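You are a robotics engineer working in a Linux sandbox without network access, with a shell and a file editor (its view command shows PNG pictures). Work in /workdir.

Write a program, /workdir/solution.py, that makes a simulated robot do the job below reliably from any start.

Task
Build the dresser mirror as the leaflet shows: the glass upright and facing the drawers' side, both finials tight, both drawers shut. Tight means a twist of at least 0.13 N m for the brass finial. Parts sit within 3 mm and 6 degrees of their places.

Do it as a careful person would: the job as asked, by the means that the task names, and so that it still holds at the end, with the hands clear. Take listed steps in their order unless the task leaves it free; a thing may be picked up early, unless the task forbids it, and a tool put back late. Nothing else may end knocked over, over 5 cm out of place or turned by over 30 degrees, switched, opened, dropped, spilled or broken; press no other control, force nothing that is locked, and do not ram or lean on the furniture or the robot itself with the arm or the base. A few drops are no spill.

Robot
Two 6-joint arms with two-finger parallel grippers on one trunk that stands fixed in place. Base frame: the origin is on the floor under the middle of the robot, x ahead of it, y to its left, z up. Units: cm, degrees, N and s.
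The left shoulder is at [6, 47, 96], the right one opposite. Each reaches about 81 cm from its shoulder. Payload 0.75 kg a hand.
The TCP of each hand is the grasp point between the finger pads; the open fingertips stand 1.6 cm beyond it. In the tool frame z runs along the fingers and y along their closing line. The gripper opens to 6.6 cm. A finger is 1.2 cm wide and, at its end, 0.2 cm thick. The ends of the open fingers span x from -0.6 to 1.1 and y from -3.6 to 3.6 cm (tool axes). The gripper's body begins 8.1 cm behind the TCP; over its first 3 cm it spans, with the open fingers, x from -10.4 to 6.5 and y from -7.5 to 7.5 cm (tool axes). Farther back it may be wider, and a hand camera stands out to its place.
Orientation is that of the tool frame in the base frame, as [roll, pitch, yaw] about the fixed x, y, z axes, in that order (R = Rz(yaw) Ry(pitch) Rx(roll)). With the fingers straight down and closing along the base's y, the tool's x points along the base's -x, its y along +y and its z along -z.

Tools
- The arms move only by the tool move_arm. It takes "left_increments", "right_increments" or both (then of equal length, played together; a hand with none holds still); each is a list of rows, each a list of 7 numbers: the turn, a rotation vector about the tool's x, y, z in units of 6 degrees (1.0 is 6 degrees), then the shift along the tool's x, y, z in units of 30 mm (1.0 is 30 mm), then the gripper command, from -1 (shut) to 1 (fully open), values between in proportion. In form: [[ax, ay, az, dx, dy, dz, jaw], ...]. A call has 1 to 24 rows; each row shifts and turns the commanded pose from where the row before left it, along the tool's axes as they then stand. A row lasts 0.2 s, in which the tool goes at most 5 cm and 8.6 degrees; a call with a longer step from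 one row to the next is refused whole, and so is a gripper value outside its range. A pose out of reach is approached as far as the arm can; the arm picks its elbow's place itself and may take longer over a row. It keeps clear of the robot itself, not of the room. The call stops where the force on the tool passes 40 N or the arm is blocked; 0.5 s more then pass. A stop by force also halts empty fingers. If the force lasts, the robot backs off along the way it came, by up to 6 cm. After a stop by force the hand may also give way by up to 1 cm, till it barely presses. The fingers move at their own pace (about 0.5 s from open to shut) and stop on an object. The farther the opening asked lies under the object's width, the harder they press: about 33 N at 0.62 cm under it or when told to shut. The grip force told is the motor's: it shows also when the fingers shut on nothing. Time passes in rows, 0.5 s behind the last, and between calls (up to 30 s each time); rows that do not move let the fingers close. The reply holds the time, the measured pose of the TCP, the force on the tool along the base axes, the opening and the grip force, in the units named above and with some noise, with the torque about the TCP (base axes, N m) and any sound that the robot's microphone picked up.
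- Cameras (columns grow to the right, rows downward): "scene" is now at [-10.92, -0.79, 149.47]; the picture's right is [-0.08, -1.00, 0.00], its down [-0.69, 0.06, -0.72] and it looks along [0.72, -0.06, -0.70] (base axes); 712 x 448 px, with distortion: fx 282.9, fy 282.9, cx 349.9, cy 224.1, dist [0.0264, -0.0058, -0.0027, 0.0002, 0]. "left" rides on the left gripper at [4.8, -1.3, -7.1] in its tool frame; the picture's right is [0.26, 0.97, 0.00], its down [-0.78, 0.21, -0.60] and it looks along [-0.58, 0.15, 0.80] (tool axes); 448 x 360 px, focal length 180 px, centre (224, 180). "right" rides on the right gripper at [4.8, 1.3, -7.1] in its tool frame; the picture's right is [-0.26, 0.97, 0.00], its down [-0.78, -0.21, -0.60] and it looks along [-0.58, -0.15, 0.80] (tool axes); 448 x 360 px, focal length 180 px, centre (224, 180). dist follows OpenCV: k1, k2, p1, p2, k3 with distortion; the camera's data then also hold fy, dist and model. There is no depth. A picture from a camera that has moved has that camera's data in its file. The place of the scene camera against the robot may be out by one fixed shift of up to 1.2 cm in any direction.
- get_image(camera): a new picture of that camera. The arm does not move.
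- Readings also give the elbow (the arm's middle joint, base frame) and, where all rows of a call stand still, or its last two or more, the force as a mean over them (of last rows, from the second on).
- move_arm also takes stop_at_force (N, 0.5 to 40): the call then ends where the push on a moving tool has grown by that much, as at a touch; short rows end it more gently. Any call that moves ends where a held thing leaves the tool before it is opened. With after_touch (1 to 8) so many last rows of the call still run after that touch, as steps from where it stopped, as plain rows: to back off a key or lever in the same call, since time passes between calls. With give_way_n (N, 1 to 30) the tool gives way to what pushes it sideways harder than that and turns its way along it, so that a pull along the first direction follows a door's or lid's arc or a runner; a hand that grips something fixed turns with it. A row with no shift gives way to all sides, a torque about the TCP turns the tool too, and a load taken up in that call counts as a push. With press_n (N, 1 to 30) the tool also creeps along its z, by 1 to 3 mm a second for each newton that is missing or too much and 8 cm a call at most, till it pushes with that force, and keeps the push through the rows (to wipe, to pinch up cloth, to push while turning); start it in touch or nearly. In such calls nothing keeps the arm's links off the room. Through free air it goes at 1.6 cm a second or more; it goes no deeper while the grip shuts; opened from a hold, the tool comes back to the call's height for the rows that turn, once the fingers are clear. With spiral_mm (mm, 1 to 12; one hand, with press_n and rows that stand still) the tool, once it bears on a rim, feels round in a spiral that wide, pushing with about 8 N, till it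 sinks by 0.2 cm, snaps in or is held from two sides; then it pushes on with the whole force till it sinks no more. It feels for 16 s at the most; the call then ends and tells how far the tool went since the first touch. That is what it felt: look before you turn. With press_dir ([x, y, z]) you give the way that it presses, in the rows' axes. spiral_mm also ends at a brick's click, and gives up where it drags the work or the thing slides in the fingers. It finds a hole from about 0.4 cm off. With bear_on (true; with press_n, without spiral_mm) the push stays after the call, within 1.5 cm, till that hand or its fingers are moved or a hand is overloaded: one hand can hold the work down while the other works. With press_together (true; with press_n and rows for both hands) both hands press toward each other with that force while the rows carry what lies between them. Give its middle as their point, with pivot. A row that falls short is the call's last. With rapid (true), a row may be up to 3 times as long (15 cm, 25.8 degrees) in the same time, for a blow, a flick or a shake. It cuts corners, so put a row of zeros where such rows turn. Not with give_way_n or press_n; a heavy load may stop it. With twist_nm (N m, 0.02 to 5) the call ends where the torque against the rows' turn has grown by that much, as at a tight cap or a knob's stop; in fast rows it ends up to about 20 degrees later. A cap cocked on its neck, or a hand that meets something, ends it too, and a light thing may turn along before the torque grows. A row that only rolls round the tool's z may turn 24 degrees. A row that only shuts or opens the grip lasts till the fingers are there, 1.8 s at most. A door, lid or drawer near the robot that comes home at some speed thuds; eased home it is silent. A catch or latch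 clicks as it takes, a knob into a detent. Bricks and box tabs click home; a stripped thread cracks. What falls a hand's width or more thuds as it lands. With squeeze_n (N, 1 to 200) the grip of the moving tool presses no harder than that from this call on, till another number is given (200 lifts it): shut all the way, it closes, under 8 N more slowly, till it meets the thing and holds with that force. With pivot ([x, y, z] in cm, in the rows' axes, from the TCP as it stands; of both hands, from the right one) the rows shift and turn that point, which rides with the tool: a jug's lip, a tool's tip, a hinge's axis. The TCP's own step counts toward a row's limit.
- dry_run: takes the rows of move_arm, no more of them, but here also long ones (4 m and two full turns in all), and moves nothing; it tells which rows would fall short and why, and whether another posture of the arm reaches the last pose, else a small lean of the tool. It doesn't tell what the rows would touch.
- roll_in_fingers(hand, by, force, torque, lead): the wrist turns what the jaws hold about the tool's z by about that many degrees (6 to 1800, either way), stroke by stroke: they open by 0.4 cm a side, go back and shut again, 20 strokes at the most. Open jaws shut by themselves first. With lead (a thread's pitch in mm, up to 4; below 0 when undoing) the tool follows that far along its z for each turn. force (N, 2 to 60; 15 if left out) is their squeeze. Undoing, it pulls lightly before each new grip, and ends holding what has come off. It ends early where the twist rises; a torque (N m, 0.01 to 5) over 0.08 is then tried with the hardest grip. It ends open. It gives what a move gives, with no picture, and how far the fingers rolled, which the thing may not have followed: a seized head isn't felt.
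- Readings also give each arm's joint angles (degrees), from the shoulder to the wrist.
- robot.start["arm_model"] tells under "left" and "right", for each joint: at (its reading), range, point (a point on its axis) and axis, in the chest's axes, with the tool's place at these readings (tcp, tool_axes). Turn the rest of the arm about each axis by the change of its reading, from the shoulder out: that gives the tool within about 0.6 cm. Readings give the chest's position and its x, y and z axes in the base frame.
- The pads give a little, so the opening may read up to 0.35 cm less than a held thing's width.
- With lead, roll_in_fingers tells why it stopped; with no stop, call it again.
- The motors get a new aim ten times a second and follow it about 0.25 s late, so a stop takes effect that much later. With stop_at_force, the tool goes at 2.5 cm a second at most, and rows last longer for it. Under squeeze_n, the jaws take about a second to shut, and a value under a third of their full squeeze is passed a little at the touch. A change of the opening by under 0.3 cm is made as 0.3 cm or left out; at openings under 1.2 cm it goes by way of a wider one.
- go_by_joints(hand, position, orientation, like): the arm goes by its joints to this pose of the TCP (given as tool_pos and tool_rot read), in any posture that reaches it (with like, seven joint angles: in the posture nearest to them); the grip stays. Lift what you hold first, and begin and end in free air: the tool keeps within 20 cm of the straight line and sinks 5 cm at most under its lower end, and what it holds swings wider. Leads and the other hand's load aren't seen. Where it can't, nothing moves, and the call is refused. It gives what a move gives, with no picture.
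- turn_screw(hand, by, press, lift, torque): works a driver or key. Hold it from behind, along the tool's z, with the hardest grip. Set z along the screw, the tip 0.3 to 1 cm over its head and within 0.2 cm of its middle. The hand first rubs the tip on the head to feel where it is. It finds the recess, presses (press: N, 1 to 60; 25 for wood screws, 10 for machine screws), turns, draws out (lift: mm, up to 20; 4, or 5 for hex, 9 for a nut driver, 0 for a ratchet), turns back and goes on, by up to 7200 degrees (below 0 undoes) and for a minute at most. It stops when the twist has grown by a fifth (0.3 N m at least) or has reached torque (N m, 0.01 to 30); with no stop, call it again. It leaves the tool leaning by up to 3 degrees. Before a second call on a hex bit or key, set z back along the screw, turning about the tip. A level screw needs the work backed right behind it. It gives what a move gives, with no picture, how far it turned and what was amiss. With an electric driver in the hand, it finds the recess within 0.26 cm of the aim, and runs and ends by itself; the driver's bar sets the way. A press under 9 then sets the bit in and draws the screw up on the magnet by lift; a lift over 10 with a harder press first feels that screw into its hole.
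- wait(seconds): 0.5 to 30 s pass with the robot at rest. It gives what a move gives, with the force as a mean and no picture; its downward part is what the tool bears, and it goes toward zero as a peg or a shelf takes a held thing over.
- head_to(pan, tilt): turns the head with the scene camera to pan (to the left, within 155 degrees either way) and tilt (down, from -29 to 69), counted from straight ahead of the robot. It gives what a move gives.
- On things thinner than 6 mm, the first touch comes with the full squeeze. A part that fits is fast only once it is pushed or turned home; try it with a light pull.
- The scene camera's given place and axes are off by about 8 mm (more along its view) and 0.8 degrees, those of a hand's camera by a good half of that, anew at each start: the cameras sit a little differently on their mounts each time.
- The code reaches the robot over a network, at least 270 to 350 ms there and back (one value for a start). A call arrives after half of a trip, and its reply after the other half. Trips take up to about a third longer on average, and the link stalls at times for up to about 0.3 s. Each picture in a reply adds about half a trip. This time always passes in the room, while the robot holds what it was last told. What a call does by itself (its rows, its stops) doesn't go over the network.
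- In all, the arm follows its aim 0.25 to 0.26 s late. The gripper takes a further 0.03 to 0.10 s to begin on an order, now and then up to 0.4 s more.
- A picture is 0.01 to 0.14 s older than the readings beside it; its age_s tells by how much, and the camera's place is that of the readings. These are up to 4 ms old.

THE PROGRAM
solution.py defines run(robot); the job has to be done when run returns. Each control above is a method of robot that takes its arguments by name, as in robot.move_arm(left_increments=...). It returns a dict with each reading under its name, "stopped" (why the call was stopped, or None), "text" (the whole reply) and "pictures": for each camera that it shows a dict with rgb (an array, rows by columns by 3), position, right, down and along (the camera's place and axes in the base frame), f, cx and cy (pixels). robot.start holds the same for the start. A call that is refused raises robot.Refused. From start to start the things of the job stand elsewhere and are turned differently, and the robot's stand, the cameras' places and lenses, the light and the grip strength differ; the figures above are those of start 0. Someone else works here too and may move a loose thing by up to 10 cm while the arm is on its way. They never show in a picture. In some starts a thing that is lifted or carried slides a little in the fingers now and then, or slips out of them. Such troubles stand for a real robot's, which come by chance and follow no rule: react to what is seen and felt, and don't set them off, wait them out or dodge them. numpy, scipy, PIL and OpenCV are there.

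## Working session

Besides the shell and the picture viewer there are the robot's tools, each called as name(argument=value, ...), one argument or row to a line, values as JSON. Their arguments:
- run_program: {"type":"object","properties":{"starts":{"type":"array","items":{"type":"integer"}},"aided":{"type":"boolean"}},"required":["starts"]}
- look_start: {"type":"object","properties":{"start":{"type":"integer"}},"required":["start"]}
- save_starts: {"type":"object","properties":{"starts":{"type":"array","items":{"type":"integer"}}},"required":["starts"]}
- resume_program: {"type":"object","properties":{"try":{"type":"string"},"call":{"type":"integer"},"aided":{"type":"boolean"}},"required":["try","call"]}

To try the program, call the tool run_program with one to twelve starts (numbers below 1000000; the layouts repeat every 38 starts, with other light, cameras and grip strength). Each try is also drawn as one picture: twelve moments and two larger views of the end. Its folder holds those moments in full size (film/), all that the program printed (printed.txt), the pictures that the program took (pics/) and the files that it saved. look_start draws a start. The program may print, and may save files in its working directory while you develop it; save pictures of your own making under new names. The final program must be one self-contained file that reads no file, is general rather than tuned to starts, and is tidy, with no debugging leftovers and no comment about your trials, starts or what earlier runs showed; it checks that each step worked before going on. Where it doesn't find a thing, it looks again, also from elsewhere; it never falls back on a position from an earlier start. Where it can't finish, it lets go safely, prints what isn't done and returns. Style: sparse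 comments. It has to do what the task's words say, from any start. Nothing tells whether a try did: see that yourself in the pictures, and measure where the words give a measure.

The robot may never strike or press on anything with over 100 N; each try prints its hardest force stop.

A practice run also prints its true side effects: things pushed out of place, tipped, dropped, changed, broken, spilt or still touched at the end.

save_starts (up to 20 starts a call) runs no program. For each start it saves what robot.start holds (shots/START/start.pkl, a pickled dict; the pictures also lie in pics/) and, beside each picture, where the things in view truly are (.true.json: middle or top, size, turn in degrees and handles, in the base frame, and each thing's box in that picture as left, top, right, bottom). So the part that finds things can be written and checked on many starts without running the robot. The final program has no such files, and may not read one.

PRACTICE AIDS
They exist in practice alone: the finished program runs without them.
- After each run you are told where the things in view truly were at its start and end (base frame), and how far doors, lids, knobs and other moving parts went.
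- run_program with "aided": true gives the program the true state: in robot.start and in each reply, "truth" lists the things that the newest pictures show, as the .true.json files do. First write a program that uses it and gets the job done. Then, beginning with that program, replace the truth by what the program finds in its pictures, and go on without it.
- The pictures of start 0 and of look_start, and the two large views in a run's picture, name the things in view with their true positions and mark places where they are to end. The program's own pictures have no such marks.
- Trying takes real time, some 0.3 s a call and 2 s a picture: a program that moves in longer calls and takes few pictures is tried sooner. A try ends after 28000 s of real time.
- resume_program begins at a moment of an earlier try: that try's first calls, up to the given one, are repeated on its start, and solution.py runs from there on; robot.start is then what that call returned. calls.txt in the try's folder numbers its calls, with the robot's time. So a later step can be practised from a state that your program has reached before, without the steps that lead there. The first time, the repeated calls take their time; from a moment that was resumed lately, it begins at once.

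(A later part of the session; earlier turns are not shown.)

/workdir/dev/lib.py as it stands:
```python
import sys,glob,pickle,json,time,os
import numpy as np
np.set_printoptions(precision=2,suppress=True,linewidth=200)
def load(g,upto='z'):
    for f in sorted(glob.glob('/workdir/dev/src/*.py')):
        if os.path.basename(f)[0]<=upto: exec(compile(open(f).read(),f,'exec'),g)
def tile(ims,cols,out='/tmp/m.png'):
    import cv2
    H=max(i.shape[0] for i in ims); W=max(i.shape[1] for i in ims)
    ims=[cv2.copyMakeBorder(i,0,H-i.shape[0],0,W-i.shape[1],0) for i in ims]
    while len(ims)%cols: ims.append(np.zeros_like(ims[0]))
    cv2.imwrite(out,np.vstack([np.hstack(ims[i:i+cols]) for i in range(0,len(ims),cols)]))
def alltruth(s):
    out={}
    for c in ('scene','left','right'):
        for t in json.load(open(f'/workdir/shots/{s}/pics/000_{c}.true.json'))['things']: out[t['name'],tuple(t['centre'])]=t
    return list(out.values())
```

```bash
cd /workdir/dev/src; cat p_build.py; cat ../ex11.py ../off.py ../sheet.py ../lg
```

```text
# ---------------------------------------------------------------- the job

STUD_TOP = UPRIGHT_LENGTH + STUD
SEATS = {
    "upright": [shift(s * MORTISE_X, MORTISE_Y, PLINTH_TOP) @ turn(Z, (s > 0) * math.pi) for s in (1, -1)],
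    "mirror": [shift(0, MORTISE_Y, PLINTH_TOP + GROOVE_END + 0.26 - PIN_Z)],
    "rail": [shift(0, MORTISE_Y, PLINTH_TOP + UPRIGHT_LENGTH)],
    "finial": [shift(s * MORTISE_X, MORTISE_Y, PLINTH_TOP + UPRIGHT_LENGTH + RAIL_BASE) for s in (1, -1)],
    "drawer": [shift(s * DRAWER_X, PLINTH_FRONT, DRAWER_Z) for s in (1, -1)],
}
# Offsets from the seat along the plinth's axes: where a part is first looked at, lined up, and let go.
APPROACHES = {"upright": [(0, 0, 5), (0, 0, 2.5), (0, 0, 0)],
              "mirror": [(0, -3.2, 8.9), (0, 0, 8.5), (0, 0, 0)],
              "rail": [(0, 0, 4.0), (0, 0, 2.85), (0, 0, 0)],
              "finial": [(0, 0, 2.8), (0, 0, 1.75), (0, 0, 0)],
              "drawer": [(0, -10.5, 1.5), (0, -9.1, 0.18), (0, -3.6, 0.1)]}
# The points of a part that have to meet their counterparts.
MATING = {"upright": [(0, 0, -TENON)], "mirror": [(s * 8.0, 0, PIN_Z) for s in BOTH], "finial": [(0, 0, 0)],
          "rail": [(s * MORTISE_X, 0, 0) for s in BOTH], "drawer": [(0, DRAWER_LENGTH, 1.5)]}


# entry: how far from its seat a part first meets the others; beyond: how far the hand aims past the seat
Fitting = collections.namedtuple("Fitting", "direction tolerance entry beyond seated")
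FITS = {"upright": Fitting(-Z, 0.07, TENON, 0.8, 0.2), "mirror": Fitting(-Z, 0.12, 7.78, 0.2, 0.3),
        "rail": Fitting(-Z, 0.09, STUD, 0.3, 0.25), "finial": Fitting(-Z, 0.07, STUD - RAIL_BASE, 0.0, 1.0),
        "drawer": Fitting(Y, 0.12, DRAWER_LENGTH, 0, 0.2)}


def ways_to(part, plinth, seats):
    return np.array([plinth @ shifts(APPROACHES[part.kind]) @ T for seat in seats for T in alike(part, seat)])


class Builder(Handler):
    def place_plinth(self):
        for _ in range(10):
            goal = work_spot(self)
            if awkwardness(self, plinth_state(self)) < awkwardness(self, goal) + 1.2 + 0.4 * self.plinth.attempts:
                return
            way, hit, stretches = plan_slide(self, goal)
            say('slide', plinth_state(self), goal, [p.kind for p in hit], [(a.name, g, len(p)) for a, g, p in stretches])
            final = self.board.pose() @ ground_poses(goal)
            poses, halves = plinth_hull(self, way)
            keep_off = [(poses[:, 0], np.tile(halves + 1, (len(way), 1))), moved(final, boxes([-15, 15, -22, 13, 0, 5]))]
            hit += [p for p in self.parts if p.kind in SMALL and p.known and p not in hit
                    and clearance(p.hull(), moved(final, boxes([-13.5, 13.5, -19, 12, 0, 5]))) < 0.5]
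            for part in hit:
                self.bring(part, ways_to(part, final, SEATS[part.kind]), keep_off)
            if not hit:
                self.slide(*stretches[0])
        raise Trouble("the plinth does not come within reach")

    def slide(self, arm, g, poses):
        """Drags the plinth by the wall of a mortise."""
        plinth = self.plinth
        self.take(arm, plinth, g)
        plinth.attempts += 1
        start = arm.pose()
        path = inverse(arm.side, shift(z=-0.1) @ poses @ inv(poses[0]) @ start)
        if np.isnan(path).any():
            raise Trouble("the plinth cannot be dragged that far")
        for piece in np.array_split(path, math.ceil(len(path) / 9)):
            arm.follow(arm.paced(np.vstack([arm.angles(), piece]), 1.0, 4.0))
            self.unsettle(plinth, 1)
            self.look(arm)
        # The plinth trails the hand, so the hand goes on by what is missing.
        missing = np.clip(gap(plinth.pose(), poses[-1]), -spread6((1, 1, 0), (0, 0, 5)), spread6((1, 1, 0), (0, 0, 5)))
        beyond = inverse(arm.side, nudged(plinth.pose(), missing) @ inv(plinth.pose()) @ forward(arm.side, path[-1]))
        if np.isfinite(beyond).all():
            arm.follow(arm.paced([path[-1], beyond], 0.5, 2))
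        self.come_to_rest(plinth)
        self.let_go(arm, arm.grasp.opening, 3.0)
        self.look(arm)
        self.look()

    def seat_of(self, part):
        """Where the part belongs, given how the uprights really stand."""
        P = self.plinth.pose()
        T = P @ part.seat
        if part.kind in ("upright", "drawer"):
            return T
        top = (0, 0, UPRIGHT_LENGTH if part.kind == "mirror" else STUD_TOP)
        planned, real = np.moveaxis([(apply(P @ u.seat, top), apply(u.pose(), top)) for u in self.of_kind("upright")], 1, 0)
        if part.kind == "finial":
            return shift(*(real - planned)[np.linalg.norm(planned - T[:3, 3], axis=1).argmin()] * (1, 1, 0)) @ T
        skewed = wrap(heading(real[1] - real[0]) - heading(planned[1] - planned[0]))
        return nudged(T, np.array([*(real - planned).mean(0)[:2], 0, 0, 0, skewed]))

    def misfit(self, part):
        """How far each mating point is from its place, along the plinth's axes."""
        points = MATING[part.kind]
        return (apply(part.pose(), points) - apply(self.seat_of(part), points)) @ self.plinth.pose()[:3, :3]

    def tool_at(self, arm, offset):
        return shift(*self.plinth.pose()[:3, :3] @ offset) @ self.seat_of(arm.held) @ inv(arm.held.mean)

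    def look_twice(self, arm):
        self.look(arm)
        self.look(self.other(arm))
        if self.plinth.doubted:
            raise Trouble("the plinth is not where it was")

    def present(self, part):
        """Brings a part to the start of its way in, with the other hand's camera on it; returns the arm."""
        taken = [p.seat[0, 3] for p in self.of_kind(part.kind) if p.fitted and p is not part]
        seats = [T for T in SEATS[part.kind] if all(abs(T[0, 3] - x) > 1 for x in taken)]
        if part.kind == "upright" and part.attempts < 3:
            seats = seats[-1:]
        ways = ways_to(part, self.plinth.pose(), seats)
        arm, k = self.bring(part, ways)
        part.seat = [T for seat in seats for T in alike(part, seat)][k]
        self.go_to_pose(arm, self.tool_at(arm, APPROACHES[part.kind][0]))
        self.look(arm)
        points = apply(shift(*self.plinth.pose()[:3, :3] @ APPROACHES[part.kind][1]) @ self.seat_of(part), MATING[part.kind])
        distance, slope = {"upright": (15, 30), "mirror": (19, 35), "rail": (19, 30), "finial": (13, 15), "drawer": (15, 45)}[part.kind]
        self.watch(self.other(arm), [*points, *(points - Z)], distance, slope, [arm.camera.pose()[:3, 2]])
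        self.look(self.other(arm))
        return arm

    def line_up(self, arm, offset, direction, tolerance):
        """Brings the held part to an offset from its seat, until both cameras agree that it is there."""
        part = arm.held
        for attempt in range(6):
            self.approach(arm, self.tool_at(arm, offset), self.plinth.pose()[:3, :3] @ direction)
            if attempt < 2:
                self.look_twice(arm)
            say('  lined', np.round(self.misfit(part) - offset, 2).tolist())
            if attempt and np.linalg.norm((self.misfit(part) - offset) / tolerance, axis=1).max() < 1:
                return

    def advance(self, arm, start, end, cm, keep_lead=False):
        """Moves the held part from one offset to another, where it may touch, and looks where it has got to."""
        arm.follow(arm.line(self.tool_at(arm, end), cm, start=self.tool_at(arm, start)), keep_lead)
        say('  felt', np.round(self.misfit(arm.held), 2).tolist())
        self.unsettle(self.plinth, 0.3)
        self.unsettle(arm.held, 0.5)
        self.look(self.other(arm))
        self.look(arm)
        say('  misfit', np.round(self.misfit(arm.held), 2).tolist())

    def enter(self, arm):
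        """Starts the held part into its place; returns the offset that it has reached."""
        part, fit = arm.held, FITS[arm.held.kind]
        lined_up, direction = np.array(APPROACHES[part.kind][1]), fit.direction
        across = np.eye(3)[direction == 0]
        for attempt, wander in enumerate([(0, 0), (0, 0), (1, 0), (-1, 0), (0, 1), (0, -1)]):
            start = lined_up + 1.2 * fit.tolerance * (wander @ across)
            self.line_up(arm, start, direction, np.where(direction == 0, fit.tolerance, 0.3))
            checkpoint(self, 'lined')
            end = start + direction * (-start @ direction - fit.entry + 0.7)
            self.advance(arm, start, end, 0.25, keep_lead=True)
            if (-self.misfit(part) @ direction).max() < fit.entry - 0.3:
                return self.misfit(part).mean(0)
        raise Trouble(f"the {part.kind} does not go into its place")

    def release(self, arm):
        """Lets go of a part that sits in its place, and looks how it stays."""
        part = arm.held
        part.attach(self.plinth)
        part.fitted = True
        self.unsettle(part, 1)
        self.unsettle(self.plinth, 0.3)
        self.let_go(arm, arm.grasp.opening)
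        self.look_twice(arm)
        say('  released', deg6(gap(part.seat, part.mean)))

    def lower_into_place(self, part):
        """Upright, mirror, rail and finial: lines the part up, presses it down and lets go."""
        arm, fit = self.present(part), FITS[part.kind]
        if part.kind == "mirror":
            self.approach(arm, self.tool_at(arm, (0, -2.4, 8.7)), -Z)
            self.look_twice(arm)
        reached = self.enter(arm)
        for extra in (0, 0.5, 1):
            end = reached * (1, 1, 0) - Z * (fit.beyond + extra)
            self.advance(arm, reached, end, 0.4)
            reached = self.misfit(part).mean(0)
            if self.misfit(part)[:, 2].max() < fit.seated:
                experiment(self, arm, part)
                return self.release(arm)
        raise Trouble(f"the {part.kind} does not go all the way down")

    def tighten(self, part):
        """Takes a finial that sits on its stud from above, and screws it down."""
        arm = self.nearest_arm(part.middle())
        self.withdraw(self.other(arm))
        T = pose(None, part.pose()[:3, 3])
        toward = unit(np.cross(Z, SHOULDER * (1, arm.side, 1) - T[:3, 3]))
        poses = np.array([T @ turn(toward, lean * DEG) @ spins(2, np.arange(36) * 10 * DEG) for lean in range(10)])
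        q = inverse(arm.side, poses @ GRASPS["finial"].pick[0] @ shift(z=-2.5))
        cost = strain(q) + np.nan_to_num(q[..., 5] ** 2) + 0.1 * np.arange(10)[:, None]
        T = poses[np.unravel_index(cost.argmin(), cost.shape)]
        say('tighten', np.unravel_index(cost.argmin(), cost.shape), cost.min())
        grasp = nth(GRASPS["finial"], 0)
        self.reach_for(arm, part, grasp._replace(pick=inv(part.pose()) @ T @ grasp.pick), STAND_OFF, 2.2)
        checkpoint(self, 'roll')
        for _ in range(3):
            reply = self.call("roll_in_fingers", hand=arm.name, by=1800, force=15, torque=0.2, lead=1.5)
            arm.jaw, arm.adrift = arm.opening, True
            self.unsettle(part, 2)
            self.unsettle(self.plinth, 0.5)
            self.look(arm)
            self.look()
            say('  rolled', deg6(gap(part.seat, part.mean)), arm.pose()[:3, 3], arm.opening)
            if "tight" in reply["text"] or "twist" in reply["text"]:
                break
        self.let_go(arm, grasp.opening)
        self.look(arm)

    def put_in(self, part):
        """Slides a drawer in as far as the fingers let it go."""
        arm = self.present(part)
        reached = self.enter(arm)
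        self.advance(arm, reached, APPROACHES["drawer"][2], 0.6)
        if self.misfit(part)[0, 1] < -4.6:
            raise Trouble("the drawer sticks")
        self.release(arm)

    def push_home(self, part):
        out = -self.misfit(part)[0, 1]
        way = self.plinth.pose() @ shifts(np.outer((-out - 3, 0), Y)) @ part.seat
        costs = np.array([grasp_costs(arm, PUSHES.tool, PUSHES.opening, way[None], self.obstacles(but=[part]))[0]
                          for arm in self.arms])
        if not np.isfinite(costs).any():
            raise Trouble("no hand can push the drawer home")
        a, g = np.unravel_index(costs.argmin(), costs.shape)
        arm, push = self.arms[a], nth(PUSHES, g)
        say('push', arm.name, g, costs.min())

        def tool(y):
            return self.plinth.pose() @ shift(y=y) @ part.seat @ push.tool

        self.withdraw(self.other(arm))
        arm.jaw = push.opening
        self.go_to_pose(arm, tool(-out - 3))
        self.confirm(arm, part)
        for beyond in (0.15, 0.35, 0.6, 0.9):
            self.approach(arm, tool(-out - 0.8), self.plinth.pose()[:3, 1])
            arm.follow(arm.line(tool(beyond), 0.3, start=tool(-out - 0.8)))
            pushed = apply(inv(tool(0)), arm.pose()[:3, 3]) @ push.tool[:3, :3].T
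            arm.follow(arm.line(tool(-3)))
            part.reset(self.plinth, shift(y=min(pushed[1], 0)) @ part.seat, spread6((0.1, 0.25, 0.08), 1))
            self.unsettle(self.plinth, 0.5)
            self.look(arm)
            out = -self.misfit(part)[0, 1]
            say('  pushed', pushed, deg6(gap(part.seat, part.mean)))
            if out < 0.12:
                return
        raise Trouble("the drawer does not shut")

    def regain(self):
        """After trouble: empties the hands and finds what is in doubt."""
        for arm in self.arms:
            part = arm.held
            if part is self.plinth or part and not arm.holds():
                self.come_to_rest(part, 3 * FLAT)
                part.doubted = True
                self.let_go(arm, arm.grasp.opening, 3.0)
            elif part:
                spots = free_spots(self, part)
                costs = grasp_costs(arm, inv(part.mean)[None], np.array([arm.grasp.opening]), lowered(spots),
                                    self.obstacles(but=[part]))
                if np.isfinite(costs).any():
                    self.lay_down(arm, spots[costs.argmin()])
        for part in self.parts:
            if part.doubted and not part.fitted:
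                part.known = False
        self.survey()

    def step(self):
        """Does the next thing on the leaflet; returns False when there is none."""
        for kind in ("upright", "mirror", "rail", "finial", "drawer"):
            left = [p for p in self.of_kind(kind) if not p.done]
            if left:
                break
        else:
            return False
        if not any(p.fitted for p in self.parts):
            self.place_plinth()
        part = min(left, key=lambda p: (not p.fitted, p.attempts, p.middle()[0]))
        part.attempts += 1
        if not part.known:
            raise Trouble(f"the {kind} is not in sight")
        if kind == "drawer":
            if not part.fitted:
                self.put_in(part)
            self.push_home(part)
        else:
            if not part.fitted:
                self.lower_into_place(part)
            if kind == "finial":
                self.tighten(part)
        part.done = True
        return True


def job(w):
    rng=np.random.default_rng(1); log=[]
    for arm in w.arms: w.withdraw(arm)
    def gbj(arm,q):
        T=forward(arm.side,q)
        r=w.call('go_by_joints',hand=arm.name,position=T[:3,3].tolist(),orientation=Rotation.from_matrix(T[:3,:3]).as_euler('xyz',degrees=True).tolist(),like=np.insert(np.degrees(q),2,0).tolist())
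        arm.aim=q; return r
    def rec(arm,tag): log.append((tag,arm.side,arm.aim.copy(),arm.joints.read.copy(),DEV['reply']['clock'],arm.force))
    for arm,z,p in ((w.arms[0],[.5,-.6,-.75],[41,-8,104]),(w.arms[1],[.1,.1,-1],[42,-10,98]),(w.arms[1],[.6,.8,-.25],[42,8,102])):
        T0=pose(frame(z,[0,0,-1] if z[2]>-.9 else [1,0,0]),p); q0=inverse(arm.side,T0); up=inverse(arm.side,shift(z=2)@T0)
        w.go(arm,up); gbj(arm,up); S=str(p)
        for k in range(7):
            gbj(arm,up); gbj(arm,q0); rec(arm,S+'gbj')
        for k in range(7):
            arm.play(arm.rows_to(up)+arm.rows_to(up)); arm.play(sum([arm.rows_to(up+(q0-up)*t) for t in(.4,.7,.9,1,1)],[])); rec(arm,S+'rows')
        d=arm.yielding(q0)[1]
        for k in range(7):
            rows=[]
            for i,a in enumerate(np.linspace(1.7,.3,11)): rows+=arm.rows_to(q0+d*a*(-1)**(i+k))+arm.rows_to(arm.aim)
            arm.play(rows+arm.rows_to(q0)); rec(arm,S+'dither')
        for k in range(4):
            gbj(arm,up); gbj(arm,q0); rec(arm,S+'pre')
            along=forward(arm.side,q0)[:3,:3].T@-Z
            arm.play(arm.rows_to(arm.aim)*(1,2,4,8)[k],press_n=8,press_dir=along.tolist()); rec(arm,S+'press%d'%k)
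            arm.play(arm.rows_to(arm.aim)*2); rec(arm,S+'after')
        for k in range(3):
            gbj(arm,inverse(arm.side,shift(z=-2)@T0)); gbj(arm,q0); rec(arm,S+'preup')
            arm.play(arm.rows_to(arm.aim)*(2,4,8)[k],press_n=8,press_dir=along.tolist()); rec(arm,S+'press%d'%k)
        gbj(arm,up); w.withdraw(arm)
    pickle.dump(log,open('log.pkl','wb'))
def run(robot): guarded(robot,job)
from lib import *
def boot(g):
    load(g); exec(open('/workdir/dev/hooks.py').read().replace("LOG=open('log.txt','w')","LOG=sys.stdout"),g)
    class Rb: start=None
    g['world_at']=lambda run,n: g['restore'](g['Builder'],Rb(),pickle.load(open(f'/workdir/runs/{run}/ck{n:04d}.pkl','rb')))
    def look_at(run,n,which='after'):
        import cv2
        d=pickle.load(open(f'/workdir/runs/{run}/l{n:04d}.pkl','rb')); w=g['restore'](g['Builder'],Rb(),pickle.loads(d[which])); T=d['told']
        p=g['Picture'](dict(rgb=cv2.imdecode(d['png'],1),f=d['f'],cx=d['centre'][0]+.5,cy=d['centre'][1]+.5,along=T[:3,2],right=T[:3,0],position=T[:3,3]))
        for a in w.arms:
            for s,f in a.fingers.items(): f.mean=g['shift'](y=s*a.opening/2)
        p.camera=w.belief.nodes[d['camera']]; w.balance(p); p.d=d; return w,p
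    g['look_at']=look_at
import sys,glob,cv2
from lib import *
# sheet.py run_dir cols scale [first [last]] | list
d=sys.argv[1]; cols=int(sys.argv[2]); sc=float(sys.argv[3]); fs=sorted(glob.glob(f'/workdir/runs/{d}/o*.jpg'))
num=lambda f:int(f[-8:-4])
a=sys.argv[4:]
if len(a)==1 and ',' in a[0]: fs=[f for f in fs if str(num(f)) in a[0].split(',')]
elif a: fs=[f for f in fs if num(f)>=int(a[0]) and (len(a)<2 or num(f)<=int(a[1]))]
ims=[]
for f in fs[:24]:
    im=cv2.imread(f)
    if im.shape[1]>1000:
        lab=im[:28,:200].copy(); im=cv2.resize(im[230:710,380:977],(896,720)); im[:28,:200]=lab
    ims.append(cv2.resize(im,None,fx=sc,fy=sc,interpolation=cv2.INTER_AREA))
tile(ims,cols); print([num(f) for f in fs])
#!/bin/sh
# lg run first last [exclude-regex]
awk -F'[][]' -v a=$2 -v b=$3 '$2>=a && $2<=b' /workdir/runs/$1/log.txt | grep -v "${4:- look \|  mv \|CHECKPOINT}" | cut -c1-${5:-200}
```

```bash
cd /workdir/dev; ls ../runs | tail -5; ./lg 016_start1 285 320 "CHECKPOINTX" 330; ls ../runs/016_start1/ck*; grep -n "CHECKPOINT" ../runs/016_start1/log.txt | tail -30
```

```text
014_start26
015_start1
015_start26
016_start1
016_start26
[285]   mv l 18 at [ 40.6  -2.6 104.9] miss [ 0.12  0.06 -0.88  0.11  0.64  0.04] F [-8.2  9.2 -1.6] w 6.59
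[286] look left fin:0.31/15 boa:0.99/234 upr:0.90/20 rai:0.95/85 fin:0.90/32  fin err[-0.  -0.7 -0.1] t1 pli err[ 0.1 -0.7  0. ] t0
[287]   mv r 12 at [ 40.  -10.3 102. ] miss [ 0.1   0.11 -0.09 -0.23  0.1   0.09] F [0.5 1.4 3.2] w 2.26
[288] look right boa:0.90/90 pli:0.93/70 mir:0.67/3 upr:1.00/21 upr:0.91/32 rai:0.86/107 fin:0.85/86  fin err[-0.  -0.7 -0.1] t2 pli err[ 0.  -0.6  0. ] t0
[289] look left fin:0.31/13 boa:0.99/234 upr:0.72/19 rai:0.89/84 fin:0.97/31  fin err[-0.1 -0.7 -0.1] t2 pli err[ 0.  -0.6  0. ] t0
[289]   lined [[-0.08, 0.07, -0.09]]
[290]   mv r 12 at [ 39.9 -10.5 102. ] miss [-0.05 -0.07 -0.07 -0.17 -0.15 -0.05] F [-0.6  1.   2.1] w 2.26
[291] look right boa:0.96/76 pli:0.90/71 mir:0.67/3 upr:0.93/21 upr:0.94/31 rai:0.88/103 fin:0.82/86  fin err[-0.1 -0.7 -0.1] t2 pli err[ 0.  -0.6  0. ] t0
[292] look left fin:0.29/14 boa:0.99/234 upr:0.60/20 rai:0.95/81 fin:0.95/33  fin err[-0.1 -0.7 -0.1] t2 pli err[ 0.  -0.6  0. ] t0
[292]   lined [[0.09, -0.03, -0.07]]
[293]   mv r 12 at [ 39.9 -10.5 102.1] miss [-0.02 -0.05 -0.02 -0.02  0.09 -0.07] F [-0.4 -0.1  2.2] w 2.26
[293]   lined [[0.05, -0.02, -0.02]]
[293] CHECKPOINT lined
[294]   mv r 6 at [ 40.  -10.4 101. ] miss [ 0.06 -0.    0.03  0.16  0.31 -0.16] F [1.  0.2 2.5] w 2.26
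[294]   felt [[-0.01, 0.05, 0.64]]
[295] look left fin:0.23/13 boa:0.99/229 rai:0.91/72 fin:0.91/37  fin err[-0.  -0.6 -0. ] t0 pli err[ 0.  -0.6  0. ] t0
[296] look right boa:0.97/100 pli:0.94/70 mir:0.89/5 upr:0.98/27 upr:0.92/26 rai:0.85/102 fin:0.83/84  fin err[-0.1 -0.6 -0. ] t0 pli err[ 0.  -0.6  0. ] t0
[296]   misfit [[0.04, 0.06, 0.64]]
[297]   mv r 3 at [ 40.  -10.4 101. ] miss [ 0.02 -0.02  0.61  1.04  0.26 -0.02] F [ 1.8 -0.1  7.2] w 2.26
[297]   felt [[0.02, 0.07, 0.63]]
[298] look left fin:0.27/11 boa:0.99/233 rai:0.93/70 fin:0.88/35  fin err[-0.  -0.7 -0.1] t0 pli err[ 0.  -0.6  0. ] t0
[299] look right boa:1.00/74 pli:0.93/72 mir:0.69/5 upr:0.98/26 upr:0.96/27 rai:0.83/106 fin:0.84/86  fin err[-0.1 -0.7 -0. ] t0 pli err[ 0.  -0.6  0. ] t0
[299]   misfit [[0.05, 0.05, 0.64]]
[300]   jaw r 4.6 -> 4.59 0.1 F [-3.1 -1.4  3. ] [ 39.99 -10.43 100.41]
[302]   mv r 7 at [ 41.5 -15.2 100.5] miss [-0.05 -0.03  0.01  0.15  0.18 -0.01] F [ 7.7  3.  -3. ] w 4.59
[303] look right boa:1.00/65 pli:0.99/104 mir:0.77/84 upr:0.93/38 upr:0.89/69 rai:0.93/129 fin:0.90/114  pli err[-0.  -0.6  0. ] t0
[304] look left fin:0.29/14 boa:0.99/234 rai:0.89/77 fin:0.90/60  pli err[ 0.  -0.6  0. ] t0
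[304]   released [-0.08  0.11  0.65 -0.12  0.03 -0.43]
[305]   mv l 18 at [ 32.2  49.  108.5] miss [ 0.24 -0.26 -0.1   0.2   0.06 -0.41] F [ 7.6 -0.4  3.6] w 6.59
[305] tighten (np.int64(0), np.int64(5)) 0.00641462554321043
[307]   mv r 26 at [ 39.4  -9.3 106.3] miss [-0.14  0.11 -0.21 -0.02  0.19  0.49] F [-11.  -11.3  -7.2] w 4.88
[308] look right boa:0.99/396 pli:1.00/140 mir:0.91/56 upr:0.94/9 rai:0.92/51 dra:0.88/79 fin:0.91/62  pli err[ 0.  -0.5  0. ] t0
[309]   mv r 12 at [ 39.5  -9.4 103.8] miss [-0.04 -0.03  0.09  0.13  0.03 -0.03] F [5.2 6.1 1.2] w 4.88
[310] look right boa:0.99/372 pli:1.00/146 mir:0.90/51 upr:0.84/14 rai:0.96/47 dra:0.91/71 fin:0.96/81  pli err[-0.  -0.5  0. ] t0
[310]   near [ 0.06  0.   -0.04]
[311]   mv r 6 at [ 39.6  -9.4 101.4] miss [ 0.02  0.02 -0.13  0.11  0.03 -0.09] F [10.  12.1  4.3] w 4.88
[311]   reached [-0.03 -0.    0.13]
[311] CHECKPOINT roll
[312] roll_in_fingers {'hand': 'right', 'by': 1800, 'force': 15, 'torque': 0.2, 'lead': 1.5} | fingers rolled: 153.0 strokes: 5 ['stopped', 'text', 'clock', 'head pan, tilt', 'fingers rolled', 'strokes', 'truth', 'pictures']
[313] look right boa:0.87/154 pli:1.00/37 mir:0.60/140 upr:0.90/52 rai:0.82/77 fin:0.84/27 fin:0.81/154  pli err[-0.  -0.5  0. ] t0
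[314] look head boa:0.98/458 pli:0.75/158 mir:0.80/120 upr:0.91/40 upr:0.92/26 rai:0.92/79 dra:0.93/85 dra:0.85/89 fin:0.87/30  pli err[-0.  -0.6  0. ] t0
[314]   rolled [-0.04  0.16  0.71  0.05 -0.65 -0.6 ] [39.59 -9.1  96.62] 6.59
[315] roll_in_fingers {'hand': 'right', 'by': 1800, 'force': 15, 'torque': 0.2, 'lead': 1.5} | fingers rolled: 0.0 strokes: 0 stopped: the grip shut on nothing ['stopped', 'text', 'clock', 'head pan, tilt', 'fingers rolled', 'strokes', 'truth', 'pictures']
[316] look right rai:0.10/49 boa:0.52/130 pli:1.00/57 dra:0.87/5 fin:0.76/116  pli err[ 0.  -0.5  0. ] t0
[317] look head boa:0.97/467 pli:0.78/158 mir:0.79/129 upr:0.74/43 upr:0.91/24 rai:0.52/78 dra:0.94/85 dra:0.80/87 fin:0.84/30  pli err[ 0.  -0.5  0. ] t0
[317]   rolled [ 0.07  0.27  0.65 -0.67  0.56  0.82] [39.72 -9.25 96.63] 2.33
[318] roll_in_fingers {'hand': 'right', 'by': 1800, 'force': 15, 'torque': 0.2, 'lead': 1.5} | fingers rolled: 30.0 strokes: 2 stopped: the twist at the wrist rose to the torque asked for ['stopped', 'text', 'clock', 'head pan, tilt', 'fingers rolled', 'strokes', 'truth', 'pictures']
[319] look right boa:0.96/146 pli:1.00/62 mir:0.86/16 upr:0.90/10 rai:0.86/77 dra:0.88/120 fin:0.89/146  pli err[-0.  -0.5  0. ] t0
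[320] look head boa:0.97/475 pli:0.77/155 mir:0.81/123 upr:0.96/37 upr:0.93/21 rai:0.98/81 dra:0.94/85 dra:0.83/89 fin:0.82/31  pli err[-0.  -0.5  0. ] t0
[320]   rolled [-0.03  0.17  0.71 -0.19 -0.83  0.91] [39.91 -9.1  97.07] 6.59
../runs/016_start1/ck0013.pkl
../runs/016_start1/ck0095.pkl
../runs/016_start1/ck0113.pkl
../runs/016_start1/ck0137.pkl
../runs/016_start1/ck0150.pkl
../runs/016_start1/ck0160.pkl
../runs/016_start1/ck0173.pkl
../runs/016_start1/ck0184.pkl
../runs/016_start1/ck0209.pkl
../runs/016_start1/ck0220.pkl
../runs/016_start1/ck0241.pkl
../runs/016_start1/ck0252.pkl
../runs/016_start1/ck0271.pkl
../runs/016_start1/ck0293.pkl
../runs/016_start1/ck0311.pkl
../runs/016_start1/ck0324.pkl
../runs/016_start1/ck0349.pkl
../runs/016_start1/ck0351.pkl
19:[13] CHECKPOINT step
108:[95] CHECKPOINT lined
137:[113] CHECKPOINT step
166:[137] CHECKPOINT lined
188:[150] CHECKPOINT lined
204:[160] CHECKPOINT lined
226:[173] CHECKPOINT lined
242:[184] CHECKPOINT step
272:[209] CHECKPOINT lined
288:[220] CHECKPOINT step
313:[241] CHECKPOINT lined
329:[252] CHECKPOINT step
350:[271] CHECKPOINT step
376:[293] CHECKPOINT lined
401:[311] CHECKPOINT roll
418:[324] CHECKPOINT step
447:[349] CHECKPOINT step
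450:[349] CHECKPOINT step
455:[351] CHECKPOINT end
```

```bash
cd /workdir/dev; ./lg 016_start26 305 400 "  mv \|CHECK" 200 | head -90
```

```text
[305] look right pli:0.28/99 boa:0.91/192 rai:0.86/269 fin:0.97/87  pli err[-0.2 -0.3  0.3] t0
[307] look right boa:0.88/171 pli:1.00/75 rai:0.88/264 fin:0.97/57  pli err[-0.4  0.1  0.3] t0
[307]   near [0.05 0.16 0.05]
[308]   reached [-0.06 -0.11 -0.07]
[309]   jaw r 0.0 -> 1.08 33.0 F [-5.9 -4.1  2.8] [ 54.14 -19.22  78.26]
[312] look right boa:0.91/163 pli:0.83/110 rai:0.95/162 fin:0.88/37  rai err[-0.4 -0.5  0.4] t1 pli err[-0.4  0.1  0.3] t0
[314] look right boa:0.95/128 pli:0.83/77 rai:0.94/141 dra:0.87/73  rai err[-0.3 -0.4  0.5] t1 pli err[-0.4  0.1  0.3] t0
[316] look left boa:0.98/50 mir:0.61/250 upr:0.89/130 upr:0.83/125 rai:0.92/258 dra:0.94/54  rai err[-0.2 -0.3  0.4] t1 pli err[-0.3 -0.   0.3] t0
[318] look right boa:0.96/121 pli:0.82/82 rai:0.96/139 dra:0.86/62  rai err[-0.2 -0.3  0.4] t1 pli err[-0.3 -0.   0.3] t0
[319] look left boa:0.96/52 mir:0.90/239 upr:0.93/124 upr:0.89/117 rai:0.93/266 dra:0.92/50  rai err[-0.2 -0.2  0.4] t1 pli err[-0.3 -0.1  0.3] t0
[319]   lined [[-0.08, -0.08, -0.12], [-0.07, -0.07, -0.19]]
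[321] look right boa:0.93/114 pli:0.84/81 rai:0.96/139 dra:0.87/64  rai err[-0.2 -0.3  0.4] t0 pli err[-0.3 -0.1  0.3] t0
[322] look left boa:0.96/51 mir:0.87/239 upr:0.91/106 upr:0.87/119 rai:0.96/265 dra:0.95/51  rai err[-0.2 -0.2  0.4] t0 pli err[-0.3 -0.1  0.3] t0
[322]   lined [[-0.11, 0.04, -0.04], [-0.11, -0.04, -0.07]]
[323]   lined [[0.06, -0.01, 0.06], [0.06, 0.0, 0.09]]
[324]   felt [[-0.04, 0.04, 2.2], [-0.04, 0.11, 2.49]]
[325] look left boa:0.96/51 mir:0.91/240 upr:0.93/99 upr:0.82/110 rai:0.96/269 dra:0.93/48  rai err[-0.3 -0.3  0.3] t2 pli err[-0.3 -0.1  0.3] t0
[326] look right boa:0.96/171 pli:0.82/79 rai:0.94/137 dra:0.85/31  rai err[-0.3 -0.3  0.3] t2 pli err[-0.2 -0.1  0.3] t0
[326]   misfit [[-0.07, 0.02, 2.07], [-0.06, 0.11, 2.6]]
[328] look right boa:0.97/153 pli:0.86/80 rai:0.93/137 dra:0.94/67  rai err[-0.2 -0.2  0.4] t0 pli err[-0.2 -0.1  0.3] t0
[329] look left boa:0.98/50 mir:0.90/241 upr:0.96/106 upr:0.94/120 rai:0.94/267 dra:0.90/49  rai err[-0.2 -0.2  0.3] t0 pli err[-0.2 -0.1  0.3] t0
[329]   lined [[-0.18, -0.31, -0.02], [-0.17, 0.15, -0.03]]
[331] look right boa:0.99/150 pli:0.84/85 rai:0.94/138 dra:0.87/69  rai err[-0.2 -0.3  0.4] t0 pli err[-0.2 -0.1  0.3] t0
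[332] look left boa:0.98/52 mir:0.88/243 upr:0.93/104 upr:0.94/118 rai:0.96/260 dra:0.93/45  rai err[-0.2 -0.2  0.4] t0 pli err[-0.2 -0.1  0.3] t0
[332]   lined [[-0.12, -0.15, -0.1], [-0.12, -0.04, -0.03]]
[333]   lined [[0.02, -0.02, -0.02], [0.02, -0.09, -0.09]]
[334]   lined [[-0.02, -0.03, 0.01], [-0.02, 0.04, 0.06]]
[335]   felt [[-0.01, 0.02, 2.47], [-0.01, -0.05, 2.73]]
[336] look left boa:0.93/55 mir:0.88/244 upr:0.91/99 upr:0.96/118 rai:0.95/262 dra:1.00/42  rai err[-0.2 -0.3  0.3] t0 pli err[-0.2 -0.2  0.3] t0
[337] look right boa:0.99/176 pli:0.95/84 rai:0.95/136 dra:0.84/68  rai err[-0.2 -0.3  0.4] t0 pli err[-0.2 -0.2  0.3] t0
[337]   misfit [[-0.07, -0.06, 2.55], [-0.07, -0.03, 2.61]]
[339] look right boa:0.97/150 pli:1.00/82 rai:0.94/135 dra:0.84/74  rai err[-0.2 -0.3  0.4] t0 pli err[-0.2 -0.2  0.3] t0
[340] look left boa:0.98/53 mir:0.88/248 upr:0.92/111 upr:0.93/125 rai:0.95/258 dra:0.95/41  rai err[-0.2 -0.3  0.3] t0 pli err[-0.2 -0.2  0.3] t0
[340]   lined [[-0.07, 0.03, 0.11], [-0.07, 0.01, 0.06]]
[342] look right boa:0.90/154 pli:1.00/78 rai:0.94/134 dra:0.81/73  rai err[-0.2 -0.2  0.4] t0 pli err[-0.2 -0.2  0.3] t0
[343] look left boa:0.96/51 mir:0.91/247 upr:0.91/108 upr:0.93/126 rai:0.95/258 dra:0.98/47  rai err[-0.2 -0.2  0.4] t0 pli err[-0.2 -0.2  0.3] t0
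[343]   lined [[0.01, -0.12, -0.02], [0.01, -0.1, 0.06]]
[344]   lined [[0.1, 0.03, 0.14], [0.1, 0.04, 0.12]]
[345]   lined [[-0.08, -0.06, -0.21], [-0.08, 0.04, -0.17]]
[346]   lined [[0.01, 0.12, 0.1], [0.01, -0.01, 0.03]]
[347]   lined [[0.04, -0.08, 0.02], [0.04, 0.03, 0.11]]
[348]   felt [[0.06, 0.07, 2.48], [0.06, 0.07, 2.69]]
[349] look left boa:0.96/55 mir:0.88/250 upr:0.94/102 upr:0.95/123 rai:0.95/257 dra:0.96/50  rai err[-0.2 -0.2  0.3] t0 pli err[-0.2 -0.2  0.3] t0
[350] look right boa:0.98/170 pli:1.00/81 rai:0.95/139 dra:0.83/55  rai err[-0.2 -0.3  0.4] t0 pli err[-0.2 -0.2  0.3] t0
[350]   misfit [[0.02, 0.01, 2.52], [0.02, 0.06, 2.62]]
[352] look right boa:0.97/154 pli:1.00/80 rai:0.96/138 dra:0.86/68  rai err[-0.2 -0.3  0.4] t0 pli err[-0.2 -0.2  0.3] t0
[353] look left boa:0.96/55 mir:0.88/252 upr:0.90/109 upr:0.95/128 rai:0.97/259 dra:0.96/49  rai err[-0.2 -0.3  0.4] t0 pli err[-0.2 -0.2  0.3] t0
[353]   lined [[-0.06, 0.05, -0.07], [-0.06, 0.0, -0.09]]
[355] look right boa:0.94/158 pli:1.00/83 rai:0.95/139 dra:0.83/67  rai err[-0.2 -0.3  0.4] t0 pli err[-0.2 -0.2  0.3] t0
[356] look left boa:0.95/55 mir:0.87/249 upr:0.89/108 upr:0.95/128 rai:0.97/258 dra:0.96/50  rai err[-0.2 -0.3  0.4] t0 pli err[-0.2 -0.2  0.3] t0
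[356]   lined [[0.03, -0.06, -0.06], [0.03, 0.09, -0.06]]
[357]   lined [[0.0, -0.02, 0.1], [0.0, -0.01, 0.1]]
[358]   felt [[-0.19, 0.1, 2.45], [-0.19, 0.01, 2.66]]
[359] look left boa:0.96/54 mir:0.89/251 upr:0.93/102 upr:0.94/121 rai:0.97/256 dra:0.96/48  rai err[-0.1 -0.3  0.3] t0 pli err[-0.2 -0.2  0.3] t0
[360] look right boa:0.97/159 pli:1.00/78 rai:0.97/138 dra:0.66/40  rai err[-0.2 -0.3  0.3] t0 pli err[-0.2 -0.2  0.3] t0
[360]   misfit [[-0.17, 0.06, 2.48], [-0.17, 0.0, 2.6]]
[362] look right boa:0.98/156 pli:1.00/81 rai:0.96/138 dra:0.84/68  rai err[-0.2 -0.3  0.4] t0 pli err[-0.2 -0.2  0.3] t0
[363] look left boa:0.96/56 mir:0.92/249 upr:0.93/109 upr:0.96/129 rai:0.94/258 dra:0.94/48  rai err[-0.2 -0.2  0.4] t0 pli err[-0.2 -0.2  0.3] t0
[363]   lined [[-0.01, 0.02, 0.05], [-0.01, -0.04, 0.02]]
[365] look right boa:0.97/158 pli:1.00/78 rai:0.95/139 dra:0.87/63  rai err[-0.2 -0.3  0.3] t0 pli err[-0.2 -0.2  0.3] t0
[366] look left boa:0.95/56 mir:0.90/252 upr:0.93/110 upr:0.96/126 rai:0.95/256 dra:0.96/50  rai err[-0.2 -0.3  0.3] t0 pli err[-0.2 -0.2  0.3] t0
[366]   lined [[-0.06, 0.08, 0.01], [-0.05, 0.04, -0.01]]
[367]   lined [[-0.0, -0.16, 0.04], [-0.0, -0.01, 0.07]]
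[368]   lined [[-0.0, 0.09, 0.02], [-0.0, 0.04, -0.03]]
[369]   lined [[-0.01, -0.03, -0.06], [-0.01, -0.04, 0.02]]
[370]   felt [[0.02, 0.16, 2.49], [0.02, 0.19, 2.6]]
[371] look left boa:0.96/55 mir:0.87/252 upr:0.94/105 upr:0.95/121 rai:0.96/257 dra:0.96/48  rai err[-0.2 -0.2  0.3] t0 pli err[-0.2 -0.2  0.3] t0
[372] look right boa:0.97/176 pli:1.00/78 rai:0.97/140 dra:0.73/40  rai err[-0.1 -0.3  0.3] t0 pli err[-0.2 -0.3  0.3] t0
[372]   misfit [[-0.03, 0.14, 2.48], [-0.03, 0.17, 2.59]]
[374] look right boa:0.97/156 pli:1.00/77 rai:0.96/140 dra:0.85/70  rai err[-0.2 -0.3  0.3] t1 pli err[-0.2 -0.3  0.3] t0
[375] look left boa:0.98/55 mir:0.88/251 upr:0.96/109 upr:0.96/124 rai:0.95/253 dra:0.96/48  rai err[-0.2 -0.2  0.3] t1 pli err[-0.2 -0.3  0.3] t0
[375]   lined [[-0.03, -0.02, 0.05], [-0.03, 0.03, -0.09]]
[377] look right boa:0.96/165 pli:1.00/77 rai:0.97/140 dra:0.85/50  rai err[-0.2 -0.3  0.3] t0 pli err[-0.2 -0.3  0.3] t0
[378] look left boa:0.96/55 mir:0.88/251 upr:0.93/111 upr:0.95/125 rai:0.97/249 dra:0.96/48  rai err[-0.2 -0.3  0.3] t0 pli err[-0.2 -0.3  0.3] t0
[378]   lined [[-0.02, 0.01, -0.03], [-0.02, -0.06, 0.02]]
[379]   felt [[0.04, -0.13, 2.45], [0.04, -0.0, 2.68]]
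[380] look left boa:0.96/56 mir:0.90/250 upr:0.93/104 upr:0.94/119 rai:0.98/259 dra:0.96/48  rai err[-0.2 -0.3  0.3] t0 pli err[-0.2 -0.3  0.3] t0
[381] look right boa:0.97/159 pli:1.00/78 rai:0.96/142 dra:0.79/33  rai err[-0.2 -0.3  0.3] t0 pli err[-0.2 -0.3  0.3] t0
[381]   misfit [[0.0, -0.13, 2.49], [-0.0, 0.02, 2.59]]
[381] TROUBLE the rail does not go into its place
[383] look right boa:0.98/149 rai:0.95/167 fin:0.80/84  rai err[-0.9 -0.8  0.5] t1 pli err[-0.2 -0.3  0.3] t0
[386]   jaw r 3.56 -> 3.6 0.1 F [-6.   0.4  4.1] [ 62.85 -50.45  77.31]
[389] look right boa:0.91/126 rai:0.92/274 fin:0.86/77  pli err[-0.2 -0.3  0.3] t0
[389] plan rail right 33 cost 0.0 take 0.0 direct
[392] look right boa:0.87/122 rai:0.92/271 fin:0.89/95  pli err[-0.2 -0.3  0.3] t0
[394] look right boa:0.86/42 rai:0.92/264 fin:0.75/41  pli err[-0.2 -0.3  0.3] t0
[394]   near [ 0.04  0.11 -0.04]
[395]   reached [-0.14  0.07  0.03]
[396]   jaw r 0.0 -> 1.08 32.3 F [-9.6  0.7  2. ] [ 62.94 -50.6   77.36]
[399] look right boa:0.96/139 rai:0.94/163 fin:0.81/98  rai err[-1.  -0.8  0.5] t0 pli err[-0.2 -0.3  0.3] t0
```

```bash
cd /workdir/dev; python3 sheet.py 016_start26 2 1.0 355,356,359,360
```

```text
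[355, 356, 359, 360]
```

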